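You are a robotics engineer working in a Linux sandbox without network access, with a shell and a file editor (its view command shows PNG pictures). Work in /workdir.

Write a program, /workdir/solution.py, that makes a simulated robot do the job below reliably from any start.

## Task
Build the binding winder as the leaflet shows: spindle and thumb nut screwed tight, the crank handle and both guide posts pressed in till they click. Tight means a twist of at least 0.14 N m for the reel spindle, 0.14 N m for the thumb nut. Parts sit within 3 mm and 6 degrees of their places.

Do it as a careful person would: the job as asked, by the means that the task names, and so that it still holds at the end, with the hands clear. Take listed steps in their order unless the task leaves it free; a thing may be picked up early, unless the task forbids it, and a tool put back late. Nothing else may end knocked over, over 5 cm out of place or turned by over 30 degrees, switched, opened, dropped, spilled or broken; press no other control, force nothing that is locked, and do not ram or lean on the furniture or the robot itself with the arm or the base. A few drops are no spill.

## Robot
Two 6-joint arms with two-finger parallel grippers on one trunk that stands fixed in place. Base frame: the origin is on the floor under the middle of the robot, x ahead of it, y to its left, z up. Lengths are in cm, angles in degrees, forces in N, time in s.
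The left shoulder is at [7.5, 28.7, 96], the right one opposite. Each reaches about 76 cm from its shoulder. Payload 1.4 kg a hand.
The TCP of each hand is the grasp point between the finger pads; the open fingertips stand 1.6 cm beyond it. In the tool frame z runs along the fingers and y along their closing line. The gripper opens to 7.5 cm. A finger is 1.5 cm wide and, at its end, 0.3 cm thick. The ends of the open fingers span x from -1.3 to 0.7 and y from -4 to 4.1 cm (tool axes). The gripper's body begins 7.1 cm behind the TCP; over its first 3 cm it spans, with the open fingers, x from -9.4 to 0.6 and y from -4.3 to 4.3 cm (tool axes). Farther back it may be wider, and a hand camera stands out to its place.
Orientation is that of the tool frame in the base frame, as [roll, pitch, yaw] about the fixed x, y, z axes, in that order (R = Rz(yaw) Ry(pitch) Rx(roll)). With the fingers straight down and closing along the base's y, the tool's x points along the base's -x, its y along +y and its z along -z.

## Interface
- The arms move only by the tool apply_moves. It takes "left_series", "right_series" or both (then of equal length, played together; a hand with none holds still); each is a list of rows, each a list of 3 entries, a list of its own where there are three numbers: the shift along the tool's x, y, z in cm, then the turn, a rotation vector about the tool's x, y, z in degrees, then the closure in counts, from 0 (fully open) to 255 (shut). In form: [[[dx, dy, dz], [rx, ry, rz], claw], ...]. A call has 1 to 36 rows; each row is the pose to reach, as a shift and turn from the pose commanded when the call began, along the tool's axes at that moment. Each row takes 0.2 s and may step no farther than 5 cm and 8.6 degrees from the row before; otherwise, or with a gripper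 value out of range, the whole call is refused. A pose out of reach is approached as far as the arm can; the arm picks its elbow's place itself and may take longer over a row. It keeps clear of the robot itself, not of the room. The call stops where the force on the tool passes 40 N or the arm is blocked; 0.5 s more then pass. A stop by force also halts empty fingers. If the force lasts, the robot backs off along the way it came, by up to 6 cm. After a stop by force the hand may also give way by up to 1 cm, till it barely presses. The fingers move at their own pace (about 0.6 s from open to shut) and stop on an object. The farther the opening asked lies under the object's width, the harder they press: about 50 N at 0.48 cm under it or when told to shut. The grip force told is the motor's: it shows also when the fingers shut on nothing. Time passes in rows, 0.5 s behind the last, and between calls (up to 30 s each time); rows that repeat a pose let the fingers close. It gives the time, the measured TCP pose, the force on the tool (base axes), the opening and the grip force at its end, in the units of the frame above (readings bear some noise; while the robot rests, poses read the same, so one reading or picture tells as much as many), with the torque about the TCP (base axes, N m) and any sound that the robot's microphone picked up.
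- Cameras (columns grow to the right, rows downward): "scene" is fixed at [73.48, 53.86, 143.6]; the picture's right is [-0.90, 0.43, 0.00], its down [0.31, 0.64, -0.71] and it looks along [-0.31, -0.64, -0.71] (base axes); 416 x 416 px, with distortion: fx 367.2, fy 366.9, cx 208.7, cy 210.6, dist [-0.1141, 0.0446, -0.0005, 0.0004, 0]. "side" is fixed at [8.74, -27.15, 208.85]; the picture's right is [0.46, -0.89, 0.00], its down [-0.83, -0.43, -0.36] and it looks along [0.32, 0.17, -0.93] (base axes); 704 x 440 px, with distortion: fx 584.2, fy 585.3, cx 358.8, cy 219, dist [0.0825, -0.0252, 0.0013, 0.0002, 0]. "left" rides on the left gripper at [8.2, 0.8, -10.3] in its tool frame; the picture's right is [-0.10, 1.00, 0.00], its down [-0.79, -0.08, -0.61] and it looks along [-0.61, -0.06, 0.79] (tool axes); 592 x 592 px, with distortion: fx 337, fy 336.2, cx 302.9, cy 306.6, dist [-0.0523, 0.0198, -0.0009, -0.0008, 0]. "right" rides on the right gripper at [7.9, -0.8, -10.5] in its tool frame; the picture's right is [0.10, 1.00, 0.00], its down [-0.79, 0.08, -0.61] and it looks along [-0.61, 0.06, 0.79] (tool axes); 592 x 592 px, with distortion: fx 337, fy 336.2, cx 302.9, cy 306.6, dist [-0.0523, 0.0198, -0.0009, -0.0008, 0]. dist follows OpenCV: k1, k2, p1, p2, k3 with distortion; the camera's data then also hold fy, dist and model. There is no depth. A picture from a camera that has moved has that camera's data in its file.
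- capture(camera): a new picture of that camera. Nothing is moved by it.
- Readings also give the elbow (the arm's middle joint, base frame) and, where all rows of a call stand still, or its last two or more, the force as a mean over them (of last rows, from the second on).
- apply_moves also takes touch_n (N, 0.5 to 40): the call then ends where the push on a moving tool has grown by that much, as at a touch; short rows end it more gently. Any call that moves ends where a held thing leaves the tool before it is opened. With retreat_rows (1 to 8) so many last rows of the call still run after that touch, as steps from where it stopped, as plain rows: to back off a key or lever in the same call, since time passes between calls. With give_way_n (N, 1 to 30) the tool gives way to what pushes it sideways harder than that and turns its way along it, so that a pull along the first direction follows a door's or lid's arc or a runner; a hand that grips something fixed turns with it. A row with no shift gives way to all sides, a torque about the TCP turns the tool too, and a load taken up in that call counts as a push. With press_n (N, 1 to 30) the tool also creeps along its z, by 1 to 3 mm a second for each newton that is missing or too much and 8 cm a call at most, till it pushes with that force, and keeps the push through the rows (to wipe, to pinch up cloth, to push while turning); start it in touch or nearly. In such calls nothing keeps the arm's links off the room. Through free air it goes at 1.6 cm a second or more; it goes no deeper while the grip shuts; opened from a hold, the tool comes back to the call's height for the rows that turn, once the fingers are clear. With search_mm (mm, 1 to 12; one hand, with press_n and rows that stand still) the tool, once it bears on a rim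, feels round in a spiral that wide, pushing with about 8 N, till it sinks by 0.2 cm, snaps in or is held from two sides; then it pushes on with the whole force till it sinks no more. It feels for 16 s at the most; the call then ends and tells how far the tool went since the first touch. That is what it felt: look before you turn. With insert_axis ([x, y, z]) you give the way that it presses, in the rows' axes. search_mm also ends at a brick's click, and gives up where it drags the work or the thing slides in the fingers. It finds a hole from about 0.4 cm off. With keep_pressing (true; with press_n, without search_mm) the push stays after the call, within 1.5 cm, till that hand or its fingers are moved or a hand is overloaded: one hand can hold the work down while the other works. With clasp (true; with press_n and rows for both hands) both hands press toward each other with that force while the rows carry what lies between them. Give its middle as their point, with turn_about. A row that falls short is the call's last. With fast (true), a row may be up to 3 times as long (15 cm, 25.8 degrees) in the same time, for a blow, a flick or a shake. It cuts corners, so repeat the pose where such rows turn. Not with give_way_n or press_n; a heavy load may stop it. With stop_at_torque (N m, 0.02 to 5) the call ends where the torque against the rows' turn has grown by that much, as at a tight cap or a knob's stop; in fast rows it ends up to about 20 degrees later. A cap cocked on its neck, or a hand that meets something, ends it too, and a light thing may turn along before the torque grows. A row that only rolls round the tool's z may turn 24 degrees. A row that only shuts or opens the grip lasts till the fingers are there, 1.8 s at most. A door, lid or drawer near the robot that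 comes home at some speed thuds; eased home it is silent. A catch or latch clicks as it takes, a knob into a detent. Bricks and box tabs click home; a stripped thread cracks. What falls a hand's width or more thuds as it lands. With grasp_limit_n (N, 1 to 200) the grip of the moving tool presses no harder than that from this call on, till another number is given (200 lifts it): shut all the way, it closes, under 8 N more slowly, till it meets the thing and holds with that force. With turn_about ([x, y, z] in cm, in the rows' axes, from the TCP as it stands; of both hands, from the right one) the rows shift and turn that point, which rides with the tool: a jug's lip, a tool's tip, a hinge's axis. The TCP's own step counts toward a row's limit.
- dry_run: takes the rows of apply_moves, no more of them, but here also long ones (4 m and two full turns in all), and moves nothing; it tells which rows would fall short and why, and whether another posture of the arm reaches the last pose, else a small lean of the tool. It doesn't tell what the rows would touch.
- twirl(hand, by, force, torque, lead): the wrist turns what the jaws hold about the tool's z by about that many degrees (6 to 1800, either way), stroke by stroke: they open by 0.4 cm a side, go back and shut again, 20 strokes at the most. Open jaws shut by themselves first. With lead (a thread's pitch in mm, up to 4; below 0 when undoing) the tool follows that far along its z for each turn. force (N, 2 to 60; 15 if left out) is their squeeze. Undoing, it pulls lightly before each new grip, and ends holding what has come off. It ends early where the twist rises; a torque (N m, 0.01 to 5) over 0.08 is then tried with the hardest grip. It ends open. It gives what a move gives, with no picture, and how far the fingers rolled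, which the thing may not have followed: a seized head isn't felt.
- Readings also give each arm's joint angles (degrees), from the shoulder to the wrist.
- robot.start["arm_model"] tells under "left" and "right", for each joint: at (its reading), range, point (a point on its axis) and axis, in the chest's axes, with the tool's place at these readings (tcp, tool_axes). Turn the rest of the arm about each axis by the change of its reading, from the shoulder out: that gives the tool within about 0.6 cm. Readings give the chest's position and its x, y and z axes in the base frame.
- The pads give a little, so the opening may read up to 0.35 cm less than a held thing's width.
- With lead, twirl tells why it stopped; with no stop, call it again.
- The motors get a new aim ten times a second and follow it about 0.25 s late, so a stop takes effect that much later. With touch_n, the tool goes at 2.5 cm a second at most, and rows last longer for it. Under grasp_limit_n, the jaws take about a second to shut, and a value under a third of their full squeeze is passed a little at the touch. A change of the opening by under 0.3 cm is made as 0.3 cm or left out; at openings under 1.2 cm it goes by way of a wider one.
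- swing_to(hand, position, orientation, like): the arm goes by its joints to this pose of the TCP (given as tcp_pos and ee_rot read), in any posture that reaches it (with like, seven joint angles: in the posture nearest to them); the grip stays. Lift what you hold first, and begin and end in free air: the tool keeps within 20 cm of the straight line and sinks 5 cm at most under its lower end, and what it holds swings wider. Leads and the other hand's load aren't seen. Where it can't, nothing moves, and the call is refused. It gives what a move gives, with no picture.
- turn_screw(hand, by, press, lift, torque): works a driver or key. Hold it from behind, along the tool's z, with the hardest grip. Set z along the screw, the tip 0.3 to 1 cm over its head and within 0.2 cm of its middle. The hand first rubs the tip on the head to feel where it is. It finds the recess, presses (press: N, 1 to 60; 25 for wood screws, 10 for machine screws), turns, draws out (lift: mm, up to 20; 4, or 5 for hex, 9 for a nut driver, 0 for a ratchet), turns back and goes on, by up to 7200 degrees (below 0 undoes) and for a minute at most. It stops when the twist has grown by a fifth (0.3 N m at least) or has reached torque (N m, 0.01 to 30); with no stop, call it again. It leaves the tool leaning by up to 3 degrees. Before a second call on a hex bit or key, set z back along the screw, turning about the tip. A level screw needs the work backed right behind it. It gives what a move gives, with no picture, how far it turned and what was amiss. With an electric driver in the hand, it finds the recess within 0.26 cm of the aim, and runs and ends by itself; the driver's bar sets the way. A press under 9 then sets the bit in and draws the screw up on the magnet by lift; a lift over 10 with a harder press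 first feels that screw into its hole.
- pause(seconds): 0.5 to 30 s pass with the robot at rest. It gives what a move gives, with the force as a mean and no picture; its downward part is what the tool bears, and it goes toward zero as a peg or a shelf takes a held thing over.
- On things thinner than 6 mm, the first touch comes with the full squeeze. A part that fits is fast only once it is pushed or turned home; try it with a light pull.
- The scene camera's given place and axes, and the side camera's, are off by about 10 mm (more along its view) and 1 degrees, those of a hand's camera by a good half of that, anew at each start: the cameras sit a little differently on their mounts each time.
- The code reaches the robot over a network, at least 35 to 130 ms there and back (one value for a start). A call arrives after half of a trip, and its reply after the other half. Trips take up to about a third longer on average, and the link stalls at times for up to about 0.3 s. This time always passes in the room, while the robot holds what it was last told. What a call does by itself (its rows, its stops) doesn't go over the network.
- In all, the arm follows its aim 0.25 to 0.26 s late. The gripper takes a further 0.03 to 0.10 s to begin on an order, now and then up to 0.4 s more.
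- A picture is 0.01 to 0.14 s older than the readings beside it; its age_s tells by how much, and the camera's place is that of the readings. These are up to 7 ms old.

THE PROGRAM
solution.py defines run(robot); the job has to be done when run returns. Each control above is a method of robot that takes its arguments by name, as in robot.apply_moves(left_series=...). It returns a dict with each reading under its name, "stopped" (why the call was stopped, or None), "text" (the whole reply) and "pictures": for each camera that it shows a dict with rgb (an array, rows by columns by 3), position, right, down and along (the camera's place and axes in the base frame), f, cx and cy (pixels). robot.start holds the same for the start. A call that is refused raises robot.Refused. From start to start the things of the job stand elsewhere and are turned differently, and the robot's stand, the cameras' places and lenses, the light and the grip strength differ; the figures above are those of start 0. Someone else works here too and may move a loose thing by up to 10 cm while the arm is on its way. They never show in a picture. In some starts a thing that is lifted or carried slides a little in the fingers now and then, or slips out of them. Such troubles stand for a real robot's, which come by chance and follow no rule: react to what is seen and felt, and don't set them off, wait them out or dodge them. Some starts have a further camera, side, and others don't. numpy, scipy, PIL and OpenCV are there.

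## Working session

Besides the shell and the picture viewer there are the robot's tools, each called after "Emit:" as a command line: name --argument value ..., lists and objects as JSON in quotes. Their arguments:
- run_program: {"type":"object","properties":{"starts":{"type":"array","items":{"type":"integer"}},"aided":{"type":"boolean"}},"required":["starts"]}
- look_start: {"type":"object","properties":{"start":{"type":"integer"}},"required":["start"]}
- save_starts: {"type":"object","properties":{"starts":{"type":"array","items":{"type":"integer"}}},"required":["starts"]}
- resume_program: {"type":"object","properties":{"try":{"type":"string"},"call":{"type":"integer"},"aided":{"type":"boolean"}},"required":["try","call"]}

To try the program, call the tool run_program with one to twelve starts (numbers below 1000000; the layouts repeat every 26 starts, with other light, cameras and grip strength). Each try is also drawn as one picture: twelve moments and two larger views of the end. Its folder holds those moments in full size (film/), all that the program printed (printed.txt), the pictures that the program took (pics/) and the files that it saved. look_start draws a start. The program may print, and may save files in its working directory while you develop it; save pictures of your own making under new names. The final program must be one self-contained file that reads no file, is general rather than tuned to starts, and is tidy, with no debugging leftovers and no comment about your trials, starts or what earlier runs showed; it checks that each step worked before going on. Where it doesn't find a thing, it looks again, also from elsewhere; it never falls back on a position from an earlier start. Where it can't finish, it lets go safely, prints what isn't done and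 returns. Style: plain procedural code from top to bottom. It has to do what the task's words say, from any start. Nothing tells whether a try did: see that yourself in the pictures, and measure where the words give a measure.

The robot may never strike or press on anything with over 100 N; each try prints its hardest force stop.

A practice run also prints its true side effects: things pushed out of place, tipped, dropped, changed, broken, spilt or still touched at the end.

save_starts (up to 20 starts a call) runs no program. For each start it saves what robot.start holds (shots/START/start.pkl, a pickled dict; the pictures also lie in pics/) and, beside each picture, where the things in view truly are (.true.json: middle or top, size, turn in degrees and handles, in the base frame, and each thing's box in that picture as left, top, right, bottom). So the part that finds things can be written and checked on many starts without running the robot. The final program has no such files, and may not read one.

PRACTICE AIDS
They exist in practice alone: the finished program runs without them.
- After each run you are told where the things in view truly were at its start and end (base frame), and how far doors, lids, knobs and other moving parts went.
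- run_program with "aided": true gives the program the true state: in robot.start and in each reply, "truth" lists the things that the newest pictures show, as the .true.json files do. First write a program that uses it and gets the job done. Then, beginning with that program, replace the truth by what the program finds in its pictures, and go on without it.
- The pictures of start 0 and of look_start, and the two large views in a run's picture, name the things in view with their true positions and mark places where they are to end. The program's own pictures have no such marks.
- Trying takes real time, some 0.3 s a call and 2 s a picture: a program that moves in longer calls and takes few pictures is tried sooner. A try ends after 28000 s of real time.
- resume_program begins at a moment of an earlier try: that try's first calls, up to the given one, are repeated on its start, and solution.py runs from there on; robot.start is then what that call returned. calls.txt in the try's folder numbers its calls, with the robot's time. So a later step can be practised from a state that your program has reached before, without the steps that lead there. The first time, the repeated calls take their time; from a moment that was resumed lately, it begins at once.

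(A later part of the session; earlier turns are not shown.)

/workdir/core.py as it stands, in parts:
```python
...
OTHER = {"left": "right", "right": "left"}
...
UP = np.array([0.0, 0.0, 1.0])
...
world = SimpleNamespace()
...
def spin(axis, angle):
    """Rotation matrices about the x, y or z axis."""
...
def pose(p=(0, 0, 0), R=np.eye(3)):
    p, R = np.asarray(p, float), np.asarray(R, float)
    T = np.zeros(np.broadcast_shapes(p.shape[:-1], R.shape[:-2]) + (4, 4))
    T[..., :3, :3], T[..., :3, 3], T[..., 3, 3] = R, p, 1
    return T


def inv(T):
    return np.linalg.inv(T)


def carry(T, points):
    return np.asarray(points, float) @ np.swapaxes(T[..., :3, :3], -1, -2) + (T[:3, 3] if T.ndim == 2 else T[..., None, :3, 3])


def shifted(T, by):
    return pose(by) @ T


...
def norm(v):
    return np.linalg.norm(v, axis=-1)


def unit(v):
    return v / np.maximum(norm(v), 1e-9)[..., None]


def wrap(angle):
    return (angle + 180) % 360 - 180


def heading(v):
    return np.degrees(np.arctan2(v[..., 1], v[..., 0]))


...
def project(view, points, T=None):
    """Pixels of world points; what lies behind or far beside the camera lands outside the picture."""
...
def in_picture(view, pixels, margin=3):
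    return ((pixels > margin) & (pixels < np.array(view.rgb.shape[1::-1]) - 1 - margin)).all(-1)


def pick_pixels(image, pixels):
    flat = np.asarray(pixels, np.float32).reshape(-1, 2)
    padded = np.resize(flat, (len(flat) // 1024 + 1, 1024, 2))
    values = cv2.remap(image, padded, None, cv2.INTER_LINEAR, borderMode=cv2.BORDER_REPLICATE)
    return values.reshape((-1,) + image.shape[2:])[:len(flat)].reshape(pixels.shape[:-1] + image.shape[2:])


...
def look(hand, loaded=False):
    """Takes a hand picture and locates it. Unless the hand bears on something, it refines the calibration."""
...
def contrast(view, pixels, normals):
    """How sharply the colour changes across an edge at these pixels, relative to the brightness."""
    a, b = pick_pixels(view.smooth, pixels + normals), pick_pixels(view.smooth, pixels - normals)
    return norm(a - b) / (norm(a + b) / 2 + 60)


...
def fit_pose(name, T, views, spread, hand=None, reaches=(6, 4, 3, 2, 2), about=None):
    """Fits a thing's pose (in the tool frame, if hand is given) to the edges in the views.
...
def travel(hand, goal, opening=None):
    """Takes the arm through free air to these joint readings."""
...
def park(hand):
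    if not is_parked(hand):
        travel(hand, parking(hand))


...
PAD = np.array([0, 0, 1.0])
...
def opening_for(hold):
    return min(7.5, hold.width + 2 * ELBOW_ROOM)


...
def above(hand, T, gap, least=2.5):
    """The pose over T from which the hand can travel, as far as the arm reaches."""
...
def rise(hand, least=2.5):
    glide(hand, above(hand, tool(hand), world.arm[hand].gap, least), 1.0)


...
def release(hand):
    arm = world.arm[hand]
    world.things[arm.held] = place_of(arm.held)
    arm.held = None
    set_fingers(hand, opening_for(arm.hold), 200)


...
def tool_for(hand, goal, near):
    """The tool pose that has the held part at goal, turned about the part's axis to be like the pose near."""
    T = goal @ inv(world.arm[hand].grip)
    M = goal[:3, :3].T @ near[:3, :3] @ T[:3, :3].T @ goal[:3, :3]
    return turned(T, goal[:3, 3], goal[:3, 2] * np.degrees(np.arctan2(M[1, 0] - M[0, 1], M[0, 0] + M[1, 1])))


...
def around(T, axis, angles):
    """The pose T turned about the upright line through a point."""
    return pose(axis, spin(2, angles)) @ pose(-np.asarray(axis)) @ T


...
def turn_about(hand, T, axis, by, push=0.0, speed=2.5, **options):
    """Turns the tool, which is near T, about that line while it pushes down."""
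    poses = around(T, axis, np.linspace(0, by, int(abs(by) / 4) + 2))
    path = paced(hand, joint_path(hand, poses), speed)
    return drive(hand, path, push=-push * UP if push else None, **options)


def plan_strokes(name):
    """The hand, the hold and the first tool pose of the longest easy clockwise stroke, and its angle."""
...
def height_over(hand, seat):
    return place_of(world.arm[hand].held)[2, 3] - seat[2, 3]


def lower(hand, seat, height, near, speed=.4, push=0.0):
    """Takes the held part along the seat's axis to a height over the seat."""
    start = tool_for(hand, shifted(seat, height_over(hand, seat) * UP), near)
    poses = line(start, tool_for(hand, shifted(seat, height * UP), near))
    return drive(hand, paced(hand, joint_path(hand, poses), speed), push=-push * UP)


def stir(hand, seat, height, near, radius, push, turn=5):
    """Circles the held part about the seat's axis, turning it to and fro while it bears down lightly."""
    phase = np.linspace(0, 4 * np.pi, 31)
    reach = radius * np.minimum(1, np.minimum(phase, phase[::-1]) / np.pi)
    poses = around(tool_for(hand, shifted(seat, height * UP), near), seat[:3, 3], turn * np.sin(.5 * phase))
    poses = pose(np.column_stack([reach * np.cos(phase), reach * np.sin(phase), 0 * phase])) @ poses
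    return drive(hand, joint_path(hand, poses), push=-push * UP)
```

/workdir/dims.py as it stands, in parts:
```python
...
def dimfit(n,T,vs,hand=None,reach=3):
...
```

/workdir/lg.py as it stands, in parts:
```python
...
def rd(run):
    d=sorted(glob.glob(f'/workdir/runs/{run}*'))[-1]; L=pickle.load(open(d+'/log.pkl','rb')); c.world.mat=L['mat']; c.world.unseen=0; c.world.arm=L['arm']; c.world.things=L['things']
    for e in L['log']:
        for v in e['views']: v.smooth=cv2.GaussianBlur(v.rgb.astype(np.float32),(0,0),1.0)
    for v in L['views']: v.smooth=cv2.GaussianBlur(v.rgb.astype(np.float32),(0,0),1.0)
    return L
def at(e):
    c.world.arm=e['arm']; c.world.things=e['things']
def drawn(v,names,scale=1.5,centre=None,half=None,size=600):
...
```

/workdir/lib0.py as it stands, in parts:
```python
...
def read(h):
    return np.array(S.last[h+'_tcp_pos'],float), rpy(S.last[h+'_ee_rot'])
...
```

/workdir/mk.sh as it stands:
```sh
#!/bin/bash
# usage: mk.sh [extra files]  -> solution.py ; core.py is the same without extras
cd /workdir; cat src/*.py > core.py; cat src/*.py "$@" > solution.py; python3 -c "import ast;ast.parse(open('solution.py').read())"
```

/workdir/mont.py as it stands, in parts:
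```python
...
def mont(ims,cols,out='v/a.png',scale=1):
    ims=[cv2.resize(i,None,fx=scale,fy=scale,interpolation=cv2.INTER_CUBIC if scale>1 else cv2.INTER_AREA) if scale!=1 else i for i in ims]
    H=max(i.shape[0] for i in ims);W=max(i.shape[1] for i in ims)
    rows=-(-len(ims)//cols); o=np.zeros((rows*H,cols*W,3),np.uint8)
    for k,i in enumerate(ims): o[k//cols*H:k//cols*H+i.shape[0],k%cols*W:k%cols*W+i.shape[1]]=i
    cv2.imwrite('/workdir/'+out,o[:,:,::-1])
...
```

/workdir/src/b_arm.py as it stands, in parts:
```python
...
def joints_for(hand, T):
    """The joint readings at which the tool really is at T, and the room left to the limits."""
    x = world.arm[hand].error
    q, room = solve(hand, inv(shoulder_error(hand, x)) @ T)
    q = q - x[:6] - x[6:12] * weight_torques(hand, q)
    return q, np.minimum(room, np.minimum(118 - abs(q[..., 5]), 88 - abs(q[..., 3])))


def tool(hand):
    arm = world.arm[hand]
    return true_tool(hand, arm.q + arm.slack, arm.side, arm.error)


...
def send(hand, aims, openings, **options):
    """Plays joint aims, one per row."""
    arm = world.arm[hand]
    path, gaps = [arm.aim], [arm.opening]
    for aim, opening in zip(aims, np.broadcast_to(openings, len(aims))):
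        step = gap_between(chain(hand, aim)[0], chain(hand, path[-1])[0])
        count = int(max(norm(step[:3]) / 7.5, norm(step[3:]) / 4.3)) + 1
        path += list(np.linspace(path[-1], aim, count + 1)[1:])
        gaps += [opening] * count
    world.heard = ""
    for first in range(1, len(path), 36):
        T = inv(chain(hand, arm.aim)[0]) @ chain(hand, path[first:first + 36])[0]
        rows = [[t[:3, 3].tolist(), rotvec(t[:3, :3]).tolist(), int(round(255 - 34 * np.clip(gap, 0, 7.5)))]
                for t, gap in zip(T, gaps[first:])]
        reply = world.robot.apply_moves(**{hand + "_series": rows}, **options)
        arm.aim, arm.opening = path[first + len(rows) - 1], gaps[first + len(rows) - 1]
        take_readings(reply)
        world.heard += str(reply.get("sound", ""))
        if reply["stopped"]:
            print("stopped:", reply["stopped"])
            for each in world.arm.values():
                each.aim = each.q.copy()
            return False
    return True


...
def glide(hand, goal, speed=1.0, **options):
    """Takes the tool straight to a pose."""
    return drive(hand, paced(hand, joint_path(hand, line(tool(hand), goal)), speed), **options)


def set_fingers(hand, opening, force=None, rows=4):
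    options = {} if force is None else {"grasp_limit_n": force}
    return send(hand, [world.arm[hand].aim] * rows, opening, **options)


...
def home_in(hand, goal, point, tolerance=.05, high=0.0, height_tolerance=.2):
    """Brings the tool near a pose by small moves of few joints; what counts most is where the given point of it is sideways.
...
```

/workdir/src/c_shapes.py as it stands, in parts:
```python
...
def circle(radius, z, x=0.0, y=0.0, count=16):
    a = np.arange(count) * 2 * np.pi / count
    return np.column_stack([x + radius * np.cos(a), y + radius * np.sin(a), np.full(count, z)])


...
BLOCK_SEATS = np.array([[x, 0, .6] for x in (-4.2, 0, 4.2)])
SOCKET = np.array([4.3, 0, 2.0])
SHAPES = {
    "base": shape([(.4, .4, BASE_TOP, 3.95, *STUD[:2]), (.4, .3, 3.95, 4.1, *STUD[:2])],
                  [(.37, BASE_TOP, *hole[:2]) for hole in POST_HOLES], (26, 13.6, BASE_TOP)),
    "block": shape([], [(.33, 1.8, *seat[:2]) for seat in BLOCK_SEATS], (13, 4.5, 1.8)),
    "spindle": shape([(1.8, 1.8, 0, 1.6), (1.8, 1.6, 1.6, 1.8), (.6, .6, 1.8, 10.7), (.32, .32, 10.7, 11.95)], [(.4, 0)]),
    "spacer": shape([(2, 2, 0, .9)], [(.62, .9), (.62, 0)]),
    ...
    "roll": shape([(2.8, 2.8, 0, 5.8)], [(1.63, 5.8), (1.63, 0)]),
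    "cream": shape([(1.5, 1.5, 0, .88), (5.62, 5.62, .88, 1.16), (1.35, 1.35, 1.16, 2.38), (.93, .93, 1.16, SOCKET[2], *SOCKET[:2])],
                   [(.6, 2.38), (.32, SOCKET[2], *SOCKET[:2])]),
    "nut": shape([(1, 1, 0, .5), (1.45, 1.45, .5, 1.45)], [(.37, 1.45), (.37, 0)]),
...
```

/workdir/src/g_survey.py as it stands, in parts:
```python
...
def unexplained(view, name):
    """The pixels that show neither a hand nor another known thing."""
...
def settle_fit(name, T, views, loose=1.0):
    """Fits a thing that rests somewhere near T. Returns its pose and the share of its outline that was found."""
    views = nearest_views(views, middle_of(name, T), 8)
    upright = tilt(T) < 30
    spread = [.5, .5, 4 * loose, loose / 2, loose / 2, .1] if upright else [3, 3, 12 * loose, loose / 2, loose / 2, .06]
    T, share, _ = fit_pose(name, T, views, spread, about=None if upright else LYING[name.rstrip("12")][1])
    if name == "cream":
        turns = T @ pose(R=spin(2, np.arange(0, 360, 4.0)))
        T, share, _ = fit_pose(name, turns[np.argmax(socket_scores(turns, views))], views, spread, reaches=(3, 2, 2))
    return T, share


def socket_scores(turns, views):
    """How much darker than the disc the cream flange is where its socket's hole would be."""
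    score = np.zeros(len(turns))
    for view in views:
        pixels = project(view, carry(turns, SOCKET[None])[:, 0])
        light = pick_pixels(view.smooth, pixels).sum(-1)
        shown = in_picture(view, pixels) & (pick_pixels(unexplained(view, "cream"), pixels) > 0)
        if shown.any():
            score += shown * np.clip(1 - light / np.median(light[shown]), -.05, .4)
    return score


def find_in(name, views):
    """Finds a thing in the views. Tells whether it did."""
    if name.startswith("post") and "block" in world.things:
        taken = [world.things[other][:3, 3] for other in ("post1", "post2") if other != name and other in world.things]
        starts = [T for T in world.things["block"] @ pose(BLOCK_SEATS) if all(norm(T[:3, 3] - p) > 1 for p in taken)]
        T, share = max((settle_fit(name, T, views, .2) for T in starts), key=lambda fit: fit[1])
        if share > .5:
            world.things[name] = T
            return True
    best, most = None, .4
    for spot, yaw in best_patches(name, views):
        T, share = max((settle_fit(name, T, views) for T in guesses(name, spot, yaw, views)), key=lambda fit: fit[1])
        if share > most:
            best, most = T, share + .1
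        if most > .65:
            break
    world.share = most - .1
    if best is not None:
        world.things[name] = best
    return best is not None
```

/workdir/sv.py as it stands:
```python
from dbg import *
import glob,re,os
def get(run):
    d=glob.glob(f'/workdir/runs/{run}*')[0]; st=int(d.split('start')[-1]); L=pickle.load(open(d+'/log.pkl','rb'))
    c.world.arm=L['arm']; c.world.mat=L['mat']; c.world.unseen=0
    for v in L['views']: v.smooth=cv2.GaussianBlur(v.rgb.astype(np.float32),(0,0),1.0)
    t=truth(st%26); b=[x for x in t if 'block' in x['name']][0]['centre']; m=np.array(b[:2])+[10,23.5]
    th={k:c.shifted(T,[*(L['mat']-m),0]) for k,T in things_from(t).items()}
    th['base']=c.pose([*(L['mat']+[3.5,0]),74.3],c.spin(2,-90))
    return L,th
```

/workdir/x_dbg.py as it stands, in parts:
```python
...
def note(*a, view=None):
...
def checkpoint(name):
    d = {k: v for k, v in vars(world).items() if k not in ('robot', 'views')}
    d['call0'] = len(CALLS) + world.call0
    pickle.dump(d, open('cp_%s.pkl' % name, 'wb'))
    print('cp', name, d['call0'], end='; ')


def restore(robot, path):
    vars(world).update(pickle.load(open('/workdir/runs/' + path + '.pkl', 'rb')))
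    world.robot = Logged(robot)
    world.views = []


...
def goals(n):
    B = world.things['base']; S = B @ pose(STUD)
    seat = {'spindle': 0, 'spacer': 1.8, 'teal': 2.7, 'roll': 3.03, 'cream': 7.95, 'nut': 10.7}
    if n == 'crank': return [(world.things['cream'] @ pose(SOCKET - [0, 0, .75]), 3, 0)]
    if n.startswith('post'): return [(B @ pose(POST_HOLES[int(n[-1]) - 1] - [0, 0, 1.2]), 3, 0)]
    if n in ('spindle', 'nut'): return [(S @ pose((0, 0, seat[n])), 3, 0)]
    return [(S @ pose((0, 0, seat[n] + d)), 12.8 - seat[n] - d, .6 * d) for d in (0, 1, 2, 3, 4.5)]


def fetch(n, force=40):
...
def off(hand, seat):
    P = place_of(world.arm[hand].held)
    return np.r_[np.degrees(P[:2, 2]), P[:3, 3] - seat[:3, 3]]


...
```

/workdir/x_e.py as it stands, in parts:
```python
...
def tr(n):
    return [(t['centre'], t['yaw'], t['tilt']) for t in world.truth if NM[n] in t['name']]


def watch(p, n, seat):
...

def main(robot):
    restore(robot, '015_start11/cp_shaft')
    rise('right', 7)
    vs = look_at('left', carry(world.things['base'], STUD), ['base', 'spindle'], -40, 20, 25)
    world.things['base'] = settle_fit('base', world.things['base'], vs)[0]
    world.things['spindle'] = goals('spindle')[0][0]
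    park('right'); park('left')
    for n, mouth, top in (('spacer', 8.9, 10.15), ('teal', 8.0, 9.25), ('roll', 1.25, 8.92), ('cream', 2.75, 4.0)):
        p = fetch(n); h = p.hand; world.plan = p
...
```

Emit:
resume_program --try "015_start11" --call 185 --aided true

```text
start 11: the program ran to its end; ended at 851 s after 102 calls; force stops 0; side effects: none; picture: runs/017_start11/film.png
truly, at the start (base frame, cm): spacer ring middle [33.3, -4.8, 74.7], turned 90.0 degrees; teal reel flange middle [53.5, 13.0, 75.1], turned -170.0 degrees; pink binding roll middle [42.3, 21.5, 77.2], turned -93.0 degrees; cream reel flange middle [51.2, -38.5, 75.5], turned -90.0 degrees; reel spindle middle [37.0, 0.2, 75.5], turned -165.0 degrees; thumb nut middle [40.6, -17.6, 75.0], turned 80.0 degrees; crank handle middle [44.1, -25.6, 75.1], turned -161.0 degrees; guide post middle [38.2, -27.3, 80.3], turned -90.0 degrees; guide post middle [38.2, -31.5, 80.3], turned -90.0 degrees; post block middle [38.2, -31.5, 75.2], turned -90.0 degrees; blue class mat middle [48.2, -8.0, 74.1], turned -90.0 degrees; winder base middle [51.7, -8.0, 76.3], turned -90.0 degrees
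truly, at the end (base frame, cm): spacer ring middle [51.4, -12.4, 79.5], turned 118.0 degrees; teal reel flange middle [51.5, -12.4, 80.7], turned 157.0 degrees; pink binding roll middle [51.6, -12.4, 83.2], turned -123.0 degrees; cream reel flange middle [51.5, -12.4, 86.5], turned -67.0 degrees; reel spindle middle [51.5, -12.5, 83.1], turned -42.0 degrees; thumb nut middle [40.6, -17.6, 75.0], turned 80.0 degrees; crank handle middle [44.1, -25.6, 75.1], turned -161.0 degrees; guide post middle [38.2, -27.3, 80.3], turned -90.0 degrees; guide post middle [38.2, -31.5, 80.3], turned -90.0 degrees; post block middle [38.2, -31.5, 75.2], turned -90.0 degrees
.4, -12.4, 79.5], 118.0, 0)] [([51.5, -8.0, 76.3], -91.0, 0)] 
cp spacer_done 213; 213 plan teal left 50.00 1.30 True 0.35
216 pick teal 0.67 [-0.08 -0.2  -0.   -0.   -0.01 -0.  ]
217 over [ 0.18  0.41 -0.01 -0.18  0.01  0.09]
218 at 1 [ 0.1   0.16  0.05 -0.1   0.01 -0.02]
219 shut 3.04 34.20 [ 0.08 -0.05  0.13 -0.04  0.   -0.01]
221 held 0.81 [ 0.1   0.05 -0.12 -0.    0.02  0.01] 3.04
226 sight 0.79 [-0.04  0.1   0.05 -0.02 -0.01  0.02] [0.77 0.12 0.65 0.01 0.01 0.02]
227 home 1 [-0.09  0.13  0.09 -0.08  9.69] [([51.6, -12.5, 90.2], 159.0, 0)]
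cp teal_near 227; 229 low [-0.02  0.12 -0.07 -0.02  7.39] [0.4, 0.5, 1.4] [([51.4, -12.4, 88.0], 159.0, 0)]
231 end 0.00 [-0.18  0.31 -0.09 -0.06  0.15] [0.1, -0.2, 1.9] [([51.4, -12.4, 80.7], 159.0, 0)]
232 released [([51.4, -12.4, 80.7], 159.0, 0)] [([51.5, -8.0, 76.3], -91.0, 0)] 
cp teal_done 235; 235 plan roll right 45.00 3.60 True 0.28
237 pick roll 0.92 [-0.07  0.06 -0.   -0.01 -0.02 -0.02]
238 over [ 0.56 -0.26  0.37 -0.02  0.32  0.68]
240 at 2 [-0.02  0.04 -0.55  0.    0.06 -0.02]
241 shut 5.46 34.30 [-0.11 -0.05 -0.38  0.01  0.05 -0.03]
243 held 0.74 [ 0.09  0.   -0.09 -0.02  0.01  0.02] 5.46
249 sight 0.72 [-0.06  0.35  0.06  0.    0.   -0.02] [0.73 0.24 0.73 0.01 0.01 0.02]
255 home 6 [ 0.9   0.13 -0.01 -0.01  9.34] [([51.5, -12.4, 92.3], -124.0, 1)]
cp roll_near 255; 258 low [-0.59  0.23  0.26 -0.03  1.32] [-1.5, -2.3, 4.8] [([51.7, -12.4, 84.3], -123.0, 1)]
259 stir 0.10 [ 0.41  0.64 -0.13 -0.07  0.75] [5.1, 2.6, -2.0] [([51.3, -12.5, 83.7], -123.0, 0)]
261 end 0.00 [-0.09  0.45  0.09  0.03  0.23] [0.8, 0.2, 1.3] [([51.6, -12.4, 83.3], -123.0, 1)]
262 released [([51.6, -12.4, 83.2], -123.0, 0)] [([51.5, -8.0, 76.3], -91.0, 0)] 
cp roll_done 266; 266 plan cream right 22.50 2.08 True 0.08
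268 pick cream 0.63 [ 0.06  0.08  0.01  0.03 -0.01 -0.02]
269 over [-0.12 -0.06  0.11  0.27 -0.05  0.41]
270 at 1 [ 0.05  0.73  0.05 -0.01  0.   -0.05]
271 shut 2.70 34.60 [ 0.03  0.78  0.06 -0.02  0.   -0.07]
273 held 0.60 [-0.07  0.03 -0.06  0.02  0.01  0.02] 2.70
278 sight 0.63 [-0.    0.1  -0.3  -0.    0.    0.01] [0.31 0.21 0.51 0.01 0.01 0.02]
279 home 1 [0.03 0.58 0.03 0.01 4.47] [([51.5, -12.4, 90.7], -66.0, 1)]
cp cream_near 279; 281 low [-0.1   0.11 -0.04  0.06  2.25] [0.7, 0.7, 1.8] [([51.4, -12.4, 88.6], -67.0, 0)]
283 end 0.00 [-0.2   0.18  0.06  0.04  0.36] [-0.2, 0.4, 1.4] [([51.5, -12.4, 86.6], -67.0, 0)]
284 released [([51.5, -12.4, 86.5], -67.0, 0)] [([51.5, -8.0, 76.3], -91.0, 0)] 
cp cream_done 287;
```

```bash
cd /workdir && head -c 1500 runs/017_start11/printed.txt; python3 lg.py 017 sight,end 4 6.5 330
```

```text
190 plan spacer left 52.50 0.97 True 0.64
192 pick spacer 0.93 [-0.1  -0.1  -0.   -0.   -0.   -0.02]
193 over [ 0.77  0.29  0.09 -0.21  0.39 -0.03]
194 at 1 [ 0.11  0.18  0.16  0.02 -0.04  0.05]
195 shut 3.81 35.10 [-0.09  0.3   0.29  0.02 -0.11  0.09]
197 held 0.78 [-0.05  0.46  0.06 -0.03  0.05  0.06] 3.81
202 sight 0.78 [ 0.23 -0.68 -0.3  -0.07 -0.04  0.09] [0.83 0.4  0.68 0.03 0.02 0.04]
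204 home 2 [-0.39  1.15  0.12 -0.13 10.47] [([51.5, -12.4, 89.7], 118.0, 0)]
cp spacer_near 204; 206 low [-0.39  0.69  0.02 -0.12  8.54] [1.5, -0.5, 1.9] [([51.5, -12.4, 87.9], 118.0, 0)]
208 end 0.00 [-0.32  0.54 -0.01 -0.17  0.24] [0.3, 0.1, 2.0] [([51.4, -12.4, 79.6], 118.0, 0)]
209 released [([51.4, -12.4, 79.5], 118.0, 0)] [([51.5, -8.0, 76.3], -91.0, 0)] 
cp spacer_done 213; 213 plan teal left 50.00 1.30 True 0.35
216 pick teal 0.67 [-0.08 -0.2  -0.   -0.   -0.01 -0.  ]
217 over [ 0.18  0.41 -0.01 -0.18  0.01  0.09]
218 at 1 [ 0.1   0.16  0.05 -0.1   0.01 -0.02]
219 shut 3.04 34.20 [ 0.08 -0.05  0.13 -0.04  0.   -0.01]
221 held 0.81 [ 0.1   0.05 -0.12 -0.    0.02  0.01] 3.04
226 sight 0.79 [-0.04  0.1   0.05 -0.02 -0.01  0.02] [0.77 0.12 0.65 0.01 0.01 0.02]
227 home 1 [-0.09  0.13  0.09 -0.08  9.69] [([51.6, -12.5, 90.2], 159.0, 0)]
cp teal_near 227; 229 low [-0.02  0.12 -0.07 -0.02  7.39] [0.4, 0.5, 1.4] [([51.4, -12.4, 88.0], 159.0, 0)]
231 end 0.00 [-0.18  0.31 -0.09 -0.06  0.15] [0.1, -0.2, 1.9] [([51.4, -12.4, 80.7], 159.0, 0)]
232 released [([51.4, -12.4, 80.7], 159.0, 0)] [(
```

View /workdir/v/a.png

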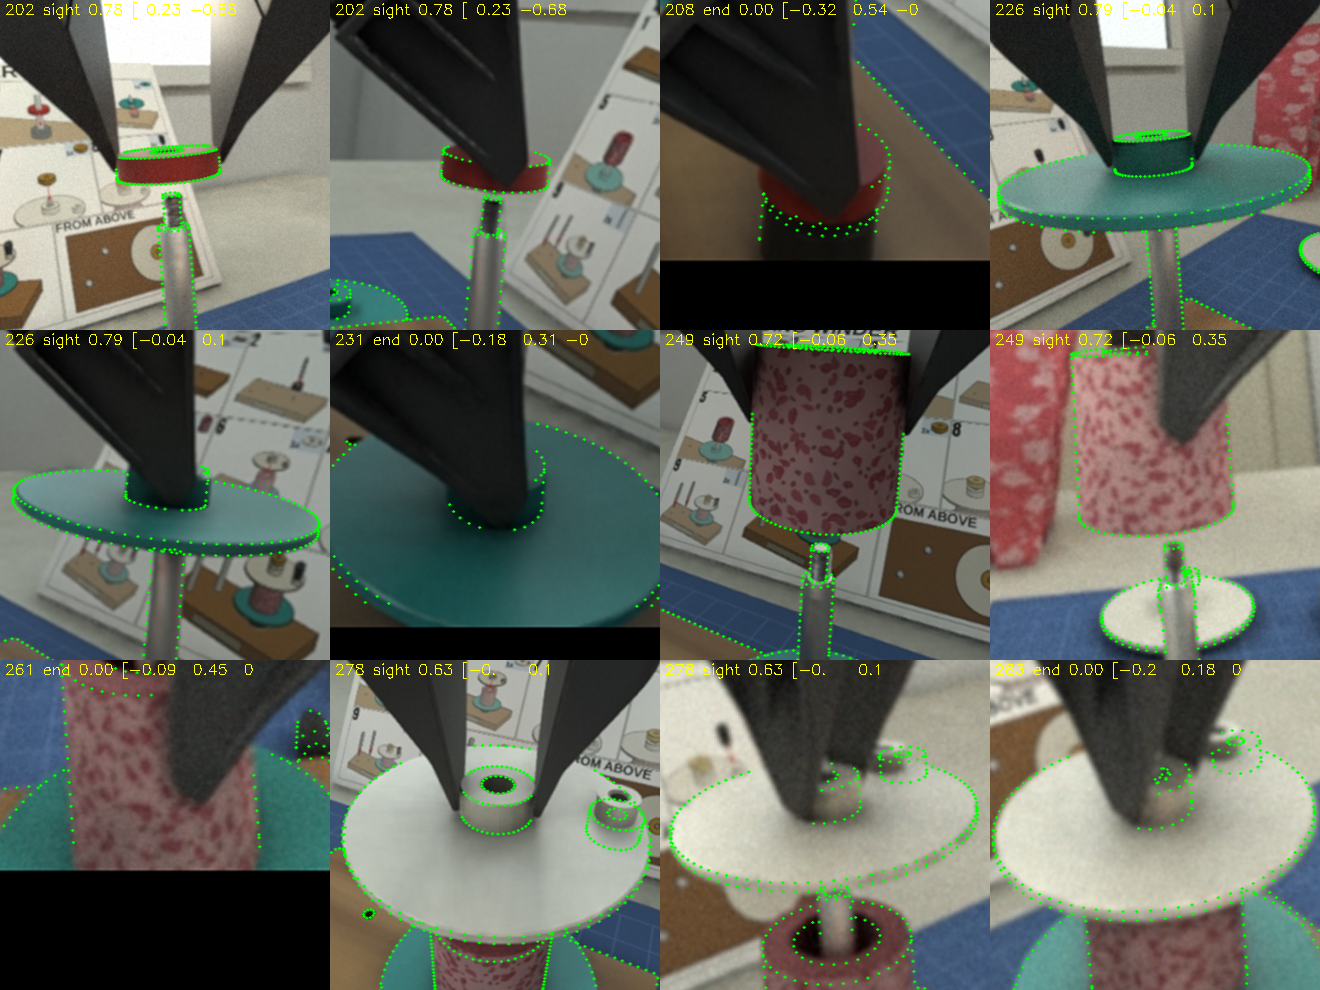

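```bash
cd /workdir && cat dims.py | head -50; python3 - <<'E'
from lg import *
L=rd('017'); ims=[]
for e in L['log']:
    if e['call']>=268 and e['views']:
        at(e)
        for v in e['views']:
            T=c.world.things['cream']
            for h,a in c.world.arm.items():
                if a.held=='cream': T=v.hands[h][0]@a.grip
            print(e['text'][:30],c.heading(T[:3,0]),[t['yaw'] for t in e['truth'] if 'cream' in t['name']])
            ims.append(drawn(v,['cream'],1,c.carry(T,c.SOCKET),2,330))
mont(ims,5)
E
```

```text
from sv import *
def dimfit(n,T,vs,hand=None,reach=3):
    f=c.form_of(n); R=np.array(f.rims); rows={}
    for v in vs:
        F=c.frame_in(v,hand)@T
        loc,px,nm=c.visible_edges(v,n,F)
        if not len(loc): continue
        miss,clear=c.find_edges(v,px,nm,reach)
        for p,q,m,e,w in zip(loc,px,nm,miss,clear):
            d=np.hypot(np.hypot(p[0]-R[:,2],p[1]-R[:,3])-R[:,0],p[2]-R[:,1]); k=d.argmin()
            if d[k]<1e-6: key=('rim',)+tuple(R[k]); cx=R[k,2:]
            else:
                ks=[cn for cn in f.cones if cn[2]<p[2]<cn[3] and np.hypot(p[0]-cn[4],p[1]-cn[5])<max(cn[:2])+.01]
                if not ks: continue
                key=('cone',)+ks[0]; cx=np.array(ks[0][4:])
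            rad=c.unit(np.r_[p[:2]-cx,0])
            J=[(c.project(v,c.carry(F,p+1e-3*u))-q)@m/1e-3 for u in (rad,c.UP)]
            rows.setdefault(key,[]).append([*J,e,w])
    for key,r in sorted(rows.items()):
        r=np.array(r); x=np.zeros(2)
        for _ in range(8):
            w=r[:,3]/(1+((r[:,2]-r[:,:2]@x)/.8)**2)**2; N=(r[:,:2].T*w)@r[:,:2]+np.eye(2)*25; x=np.linalg.solve(N,r[:,:2].T@(w*r[:,2]))
        print('  ',key[0],np.array(key[1:]),'dr,dz',x.round(3),'sd',np.sqrt(np.diag(np.linalg.inv(N))).round(2),'found %.2f of %d'%(np.mean((r[:,3]>.3)&(abs(r[:,2]-r[:,:2]@x)<1.2)),len(r)))
if __name__=='__main__':
    import sys
    V,th=pickle.load(open('v4.pkl','rb')); V=[v for v in V if v.located]
    L,_=get('009_start0'); c.world.mat=np.array([43.2,-3]); c.world.things={k:v for k,v in th.items() if k not in('spindle','crank')}
    c.world.things['base']=c.pose([46.7,-3,74.3],c.spin(2,-90))
    for n in('spindle','crank'): c.find_in(n,V[::3])
    for n in sys.argv[1:]:
        T=c.world.things[n]; T[2,3]=74.3 if n not in('spindle','crank','post1','post2') else T[2,3]
        vs=near_views(V,n,T,14,40) if n!='base' else c.nearest_views(V,T[:3,3],25)
        T,sh,_=c.fit_pose(n,T,vs,[6,6,6,.3,.3,.2] if n in('spindle','crank') else [.001,.001,1,.1,.1,.0001]); print(n,len(vs),'%.2f'%sh,'%.1f'%c.tilt(T),T[:3,3]); c.world.things[n]=T
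        dimfit(n,T,vs)
pick cream 0.63 [ 0.06  0.08   -104.25285811096629 [-90.0]
held 0.60 [-0.07  0.03 -0.06   -104.12637236760163 [-90.0]
sight 0.63 [-0.    0.1  -0.3   -80.64710620258136 [-66.0]
sight 0.63 [-0.    0.1  -0.3   -80.58195618965554 [-66.0]
low [-0.1   0.11 -0.04  0.06   -80.89295062641689 [-67.0]
end 0.00 [-0.2   0.18  0.06  0 -80.81946357268605 [-67.0]
```

View /workdir/v/a.png

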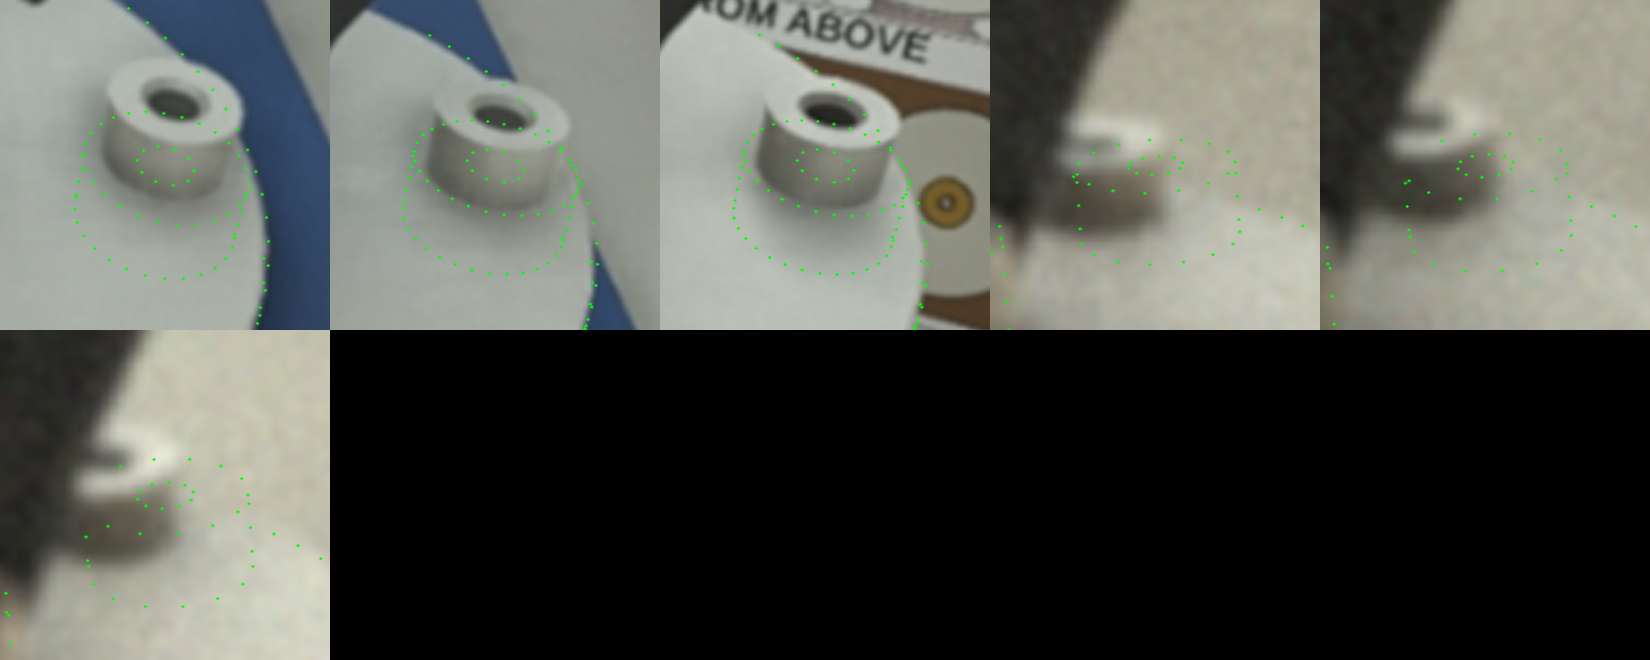

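```bash
cd /workdir && python3 - <<'E'
p='src/g_survey.py'; s=open(p).read()
a=s.index('def socket_scores'); b=s.index('def find_in')
s=s[:a]+'''def socket_scores(turns, views):
    """How well the edges of the cream flange's socket show at each of these poses."""
    score = np.zeros(len(turns))
    rims = [(circle(r, z, *SOCKET[:2], 24), r) for r, z, x, _ in SHAPES["cream"].rims if x]
    local = np.vstack([ring for ring, _ in rims])
    ways = np.vstack([np.cross(UP, ring - SOCKET) / r for ring, r in rims])
    for view in views:
        pixels = project(view, carry(turns, local))
        normals = unit(project(view, carry(turns, local + .05 * ways)) - pixels)[..., ::-1] * [1, -1]
        shown = in_picture(view, pixels) & (pick_pixels(unexplained(view, "cream"), pixels) > 0)
        sharp = np.minimum(contrast(view, pixels, normals), .12)
        score += (shown * (sharp - sharp[shown].mean())).sum(1) / norm(view.T[:3, 3] - turns[0, :3, 3]) if shown.any() else 0
    return score


'''+s[b:]
s=s.replace("np.arange(0, 360, 4.0)))\n        T, share","np.arange(0, 360, 1.5)))\n        T, share")
open(p,'w').write(s)
p='src/c_shapes.py'; s=open(p).read()
s=s.replace("(.93, .93, 1.16, SOCKET[2]","(.85, .85, 1.16, SOCKET[2]").replace("(.32, SOCKET[2], *SOCKET[:2])","(.38, SOCKET[2], *SOCKET[:2])")
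open(p,'w').write(s)
E
./mk.sh x_dbg.py x_e.py; cat > t5.py <<'E'
from lg import *
from dims import dimfit
L=rd('017'); 
es=[e for e in L['log'] if e['call']>=268 and e['views']]
W=c.world
vs=[]
for e in es[:3]:
    at(e)
    for v in e['views']:
        T=W.things['cream']
        for h,a in W.arm.items():
            if a.held=='cream': T=v.hands[h][0]@a.grip
        turns=T@c.pose(R=c.spin(2,np.arange(0,360,1.5))); s=c.socket_scores(turns,[v]); T=turns[s.argmax()]
        T,sh,_=c.fit_pose('cream',T,[v],[.3,.3,3,.05,.05,.05],reaches=(3,2,2)); print(c.heading(T[:3,0]),sh,np.sort(s)[::-1][[0,8,20]])
        v=c.SimpleNamespace(**vars(v)); v.T=c.inv(T)@v.T; v.hands={h:(c.inv(T)@S,g) for h,(S,g) in v.hands.items()}; vs.append(v)
W.things={}
for a in W.arm.values(): a.held=None
dimfit('cream',np.eye(4),vs,reach=4)
W.things={'cream':np.eye(4)}
mont([drawn(v,['cream'],1,c.SOCKET,1.6,400) for v in vs],4)
for run in ('012','009_start0','009_start9'):
    L=rd(run) if run=='012' else __import__('sv').get(run)[0]
    W.things={}
    for a in W.arm.values(): a.held=None
    c.find_in('cream',L['views']); print(run,c.heading(W.things['cream'][:3,0]),W.share)
E
python3 t5.py
```

```text
-92.71889293673428 0.6363636363636364 [0.18 0.14 0.07]
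-87.04253405395977 0.6209677419354839 [0.16 0.13 0.1 ]
-67.0583311550503 0.6411290322580645 [0.2  0.15 0.11]
-75.39832913280556 0.6171428571428571 [0.09 0.07 0.04]
   cone [0.85 0.85 1.16 2.   4.3  0.  ] dr,dz [0.02 0.  ] sd [0.03 0.2 ] found 0.12 of 33
   cone [1.35 1.35 1.16 2.38 0.   0.  ] dr,dz [ 0.01 -0.  ] sd [0.03 0.2 ] found 0.62 of 16
   cone [5.62 5.62 0.88 1.16 0.   0.  ] dr,dz [-0.01  0.  ] sd [0.01 0.2 ] found 0.93 of 14
   rim [0.38 2.   4.3  0.  ] dr,dz [ 0.04 -0.01] sd [0.02 0.03] found 0.31 of 45
   rim [0.6  2.38 0.   0.  ] dr,dz [0.   0.01] sd [0.01 0.01] found 1.00 of 59
   rim [0.85 1.16 4.3  0.  ] dr,dz [0.02 0.06] sd [0.04 0.05] found 0.24 of 50
   rim [0.85 2.   4.3  0.  ] dr,dz [-0.    0.01] sd [0.03 0.02] found 0.17 of 89
   rim [1.35 1.16 0.   0.  ] dr,dz [0.03 0.08] sd [0.03 0.04] found 0.40 of 63
   rim [1.35 2.38 0.   0.  ] dr,dz [ 0.01 -0.01] sd [0.01 0.01] found 0.61 of 114
   rim [5.62 0.88 0.   0.  ] dr,dz [-0.01 -0.02] sd [0.01 0.01] found 0.81 of 166
   rim [5.62 1.16 0.   0.  ] dr,dz [-0.01 -0.  ] sd [0.   0.01] found 0.80 of 295
012 -94.2942548375611 0.7221542227662179
009_start0 -89.17844243707789 0.7324120603015075
009_start9 -155.99940487019217 0.7249495628782784
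```

View /workdir/v/a.png

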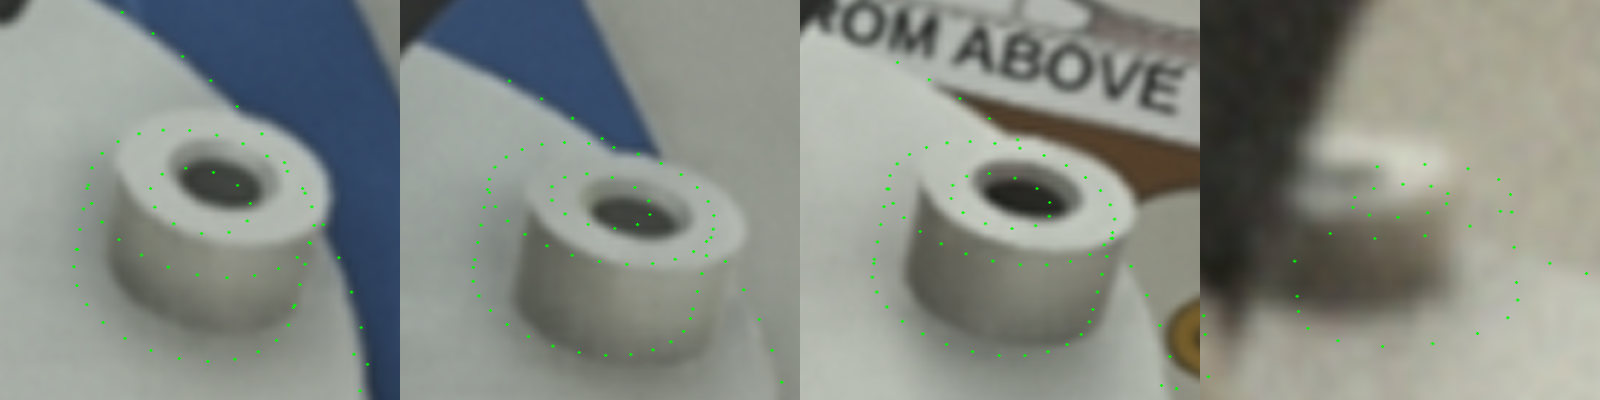

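```bash
cd /workdir && sed -i 's/^SOCKET = np.array(\[4.3, 0, 2.0\])/SOCKET = np.array([4.5, 0, 2.05])/' src/c_shapes.py && ./mk.sh x_dbg.py x_e.py && python3 t5.py
```

```text
-88.95196230223696 0.7316176470588235 [0.31 0.15 0.09]
-88.82474457413888 0.7090163934426229 [0.3  0.14 0.08]
-65.35290140164722 0.7868852459016393 [0.35 0.18 0.1 ]
-65.70980130468067 0.6909090909090909 [0.09 0.06 0.04]
   cone [0.85 0.85 1.16 2.05 4.5  0.  ] dr,dz [-0.03  0.  ] sd [0.02 0.2 ] found 0.33 of 33
   cone [1.35 1.35 1.16 2.38 0.   0.  ] dr,dz [ 0.01 -0.  ] sd [0.03 0.2 ] found 0.56 of 16
   cone [5.62 5.62 0.88 1.16 0.   0.  ] dr,dz [-0.01  0.  ] sd [0.01 0.2 ] found 0.93 of 14
   rim [0.38 2.05 4.5  0.  ] dr,dz [-0.03 -0.03] sd [0.02 0.02] found 0.60 of 40
   rim [0.6  2.38 0.   0.  ] dr,dz [0.   0.01] sd [0.01 0.01] found 1.00 of 59
   rim [0.85 1.16 4.5  0.  ] dr,dz [-0.04 -0.03] sd [0.02 0.03] found 0.83 of 47
   rim [0.85 2.05 4.5  0.  ] dr,dz [-0.01 -0.  ] sd [0.01 0.01] found 0.74 of 86
   rim [1.35 1.16 0.   0.  ] dr,dz [0.03 0.08] sd [0.03 0.04] found 0.39 of 64
   rim [1.35 2.38 0.   0.  ] dr,dz [ 0.01 -0.01] sd [0.01 0.01] found 0.63 of 114
   rim [5.62 0.88 0.   0.  ] dr,dz [-0.01 -0.03] sd [0.01 0.02] found 0.80 of 163
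   rim [5.62 1.16 0.   0.  ] dr,dz [-0.01 -0.  ] sd [0.   0.01] found 0.81 of 289
012 -89.33159254973754 0.7580645161290323
009_start0 -89.24538719136974 0.7818411097099621
009_start9 -157.51523417277252 0.7290409121395037
```

View /workdir/v/a.png

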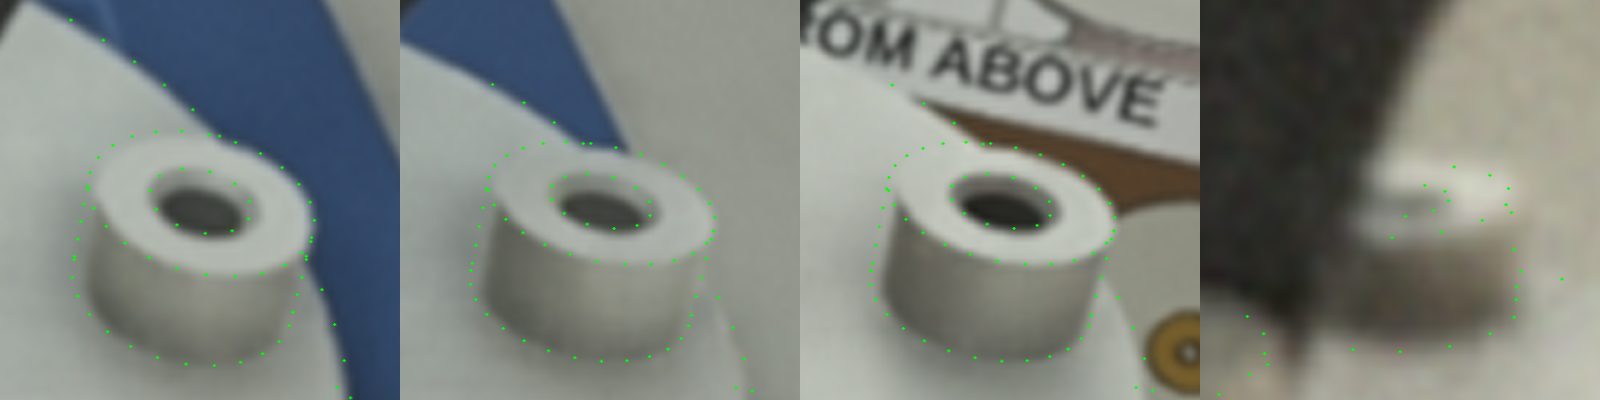

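```bash
cd /workdir && sed -i 's/^SOCKET = np.array(\[4.5, 0, 2.05\])/SOCKET = np.array([4.55, 0, 2.05])/; s/(.85, .85, 1.16, SOCKET/(.81, .81, 1.16, SOCKET/' src/c_shapes.py && python3 - <<'E'
s=open('x_dbg.py').read()
s=s.replace("'spacer': 1.8, 'teal': 2.7, 'roll': 3.03, 'cream': 7.95","'spacer': 1.95, 'teal': 2.85, 'roll': 3.2, 'cream': 8.2")
open('x_dbg.py','w').write(s)
s=open('x_e.py').read()
s=s[:s.index('def main')]+'''def extra():
    return [(a, b) for a, b in world.reply.items() if not a.startswith(('left_', 'right_', 'chest', 'left j', 'right j', 'stop')) and a not in ('text', 'clock', 'truth', 'pictures')]


def main(robot):
    restore(robot, '017_start11/cp_cream_done')
    for n, z in (('spacer', 1.95), ('teal', 2.85), ('roll', 3.2), ('cream', 8.2)):
        world.things[n] = goals(n)[0][0]
    world.things['cream'] = world.things['cream'] @ pose(R=spin(2, 24))
    n, top = 'nut', 1.25
    p = fetch(n); h = p.hand; world.plan = p; arm = world.arm[h]
    seat = goals(n)[0][0]; A = seat[:3, 3]
    T = tool_for(h, shifted(seat, top * UP), p.tool)
    travel(h, joints_for(h, shifted(T, 2 * UP))[0])
    glide(h, shifted(T, .8 * UP), .4)
    watch(p, n, seat)
    k = home_in(h, T, seat[:3, 3] + top * UP, .05, .35)
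    note('home', k, off(h, seat), tr(n))
    checkpoint(n + '_near')
    lower(h, seat, top - .4, T, .2)
    v = look(OTHER[h])
    note('low', off(h, seat), world.reply[h + '_force'], tr(n), view=v)
    for r in (.1, .2):
        stir(h, seat, top - .4, T, r, 2)
        note('stir', r, off(h, seat), world.reply[h + '_force'], tr(n), view=look(OTHER[h]))
    z = height_over(h, seat)
    release(h)
    note('released', tr(n), tr('base'), world.heard, view=look(OTHER[h]))
    world.things[n] = shifted(seat, z * UP)
    rise(h); park(OTHER[h])
    p = plan_strokes(n); h = p.hand; arm = world.arm[h]; world.plan = p
    gap = opening_for(p.hold)
    note('plan', h, p.hold.pitch, p.hold.height, p.by)
    travel(h, joints_for(h, above(h, p.tool, gap))[0], gap)
    look(h)
    glide(h, p.tool, .6)
    checkpoint('ready')
    T = p.tool
    for k in range(22):
        home_in(h, T, carry(T, PAD), .2, height_tolerance=.12)
        set_fingers(h, 0, 25, 7)
        g = arm.gap, world.reply[h + '_grasp_force']
        ok = turn_about(h, T, A, -p.by, 1, 1.8, stop_at_torque=.15)
        a = wrap(heading(tool(h)[:3, 1]) - heading(T[:3, 1]) + p.by / 2) - p.by / 2
        note(k, g, a, world.reply[h + '_ft_torque'][2], tr(n), tr('cream')[0][1], tr('base')[0][1], extra())
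        set_fingers(h, gap, 200)
        T = shifted(T, a / 360 * .1 * UP)
        turn_about(h, around(T, A, a), A, -a, 0, 3.5)
        checkpoint('s%d' % k)
        if not ok and a > -10:
            break
'''
open('x_e.py','w').write(s)
E
sed -i "s/    print('cp', name, d\['call0'\], end='; ')/    print('cp', name, d['call0'], end='; ') if name[0] != 's' or name[1] > '9' else None/" x_dbg.py
sed -i 's/print("stopped:", reply\["stopped"\])/print(reply["stopped"][:70])/' src/b_arm.py; ./mk.sh x_dbg.py x_e.py
```

```text
(no output)
```

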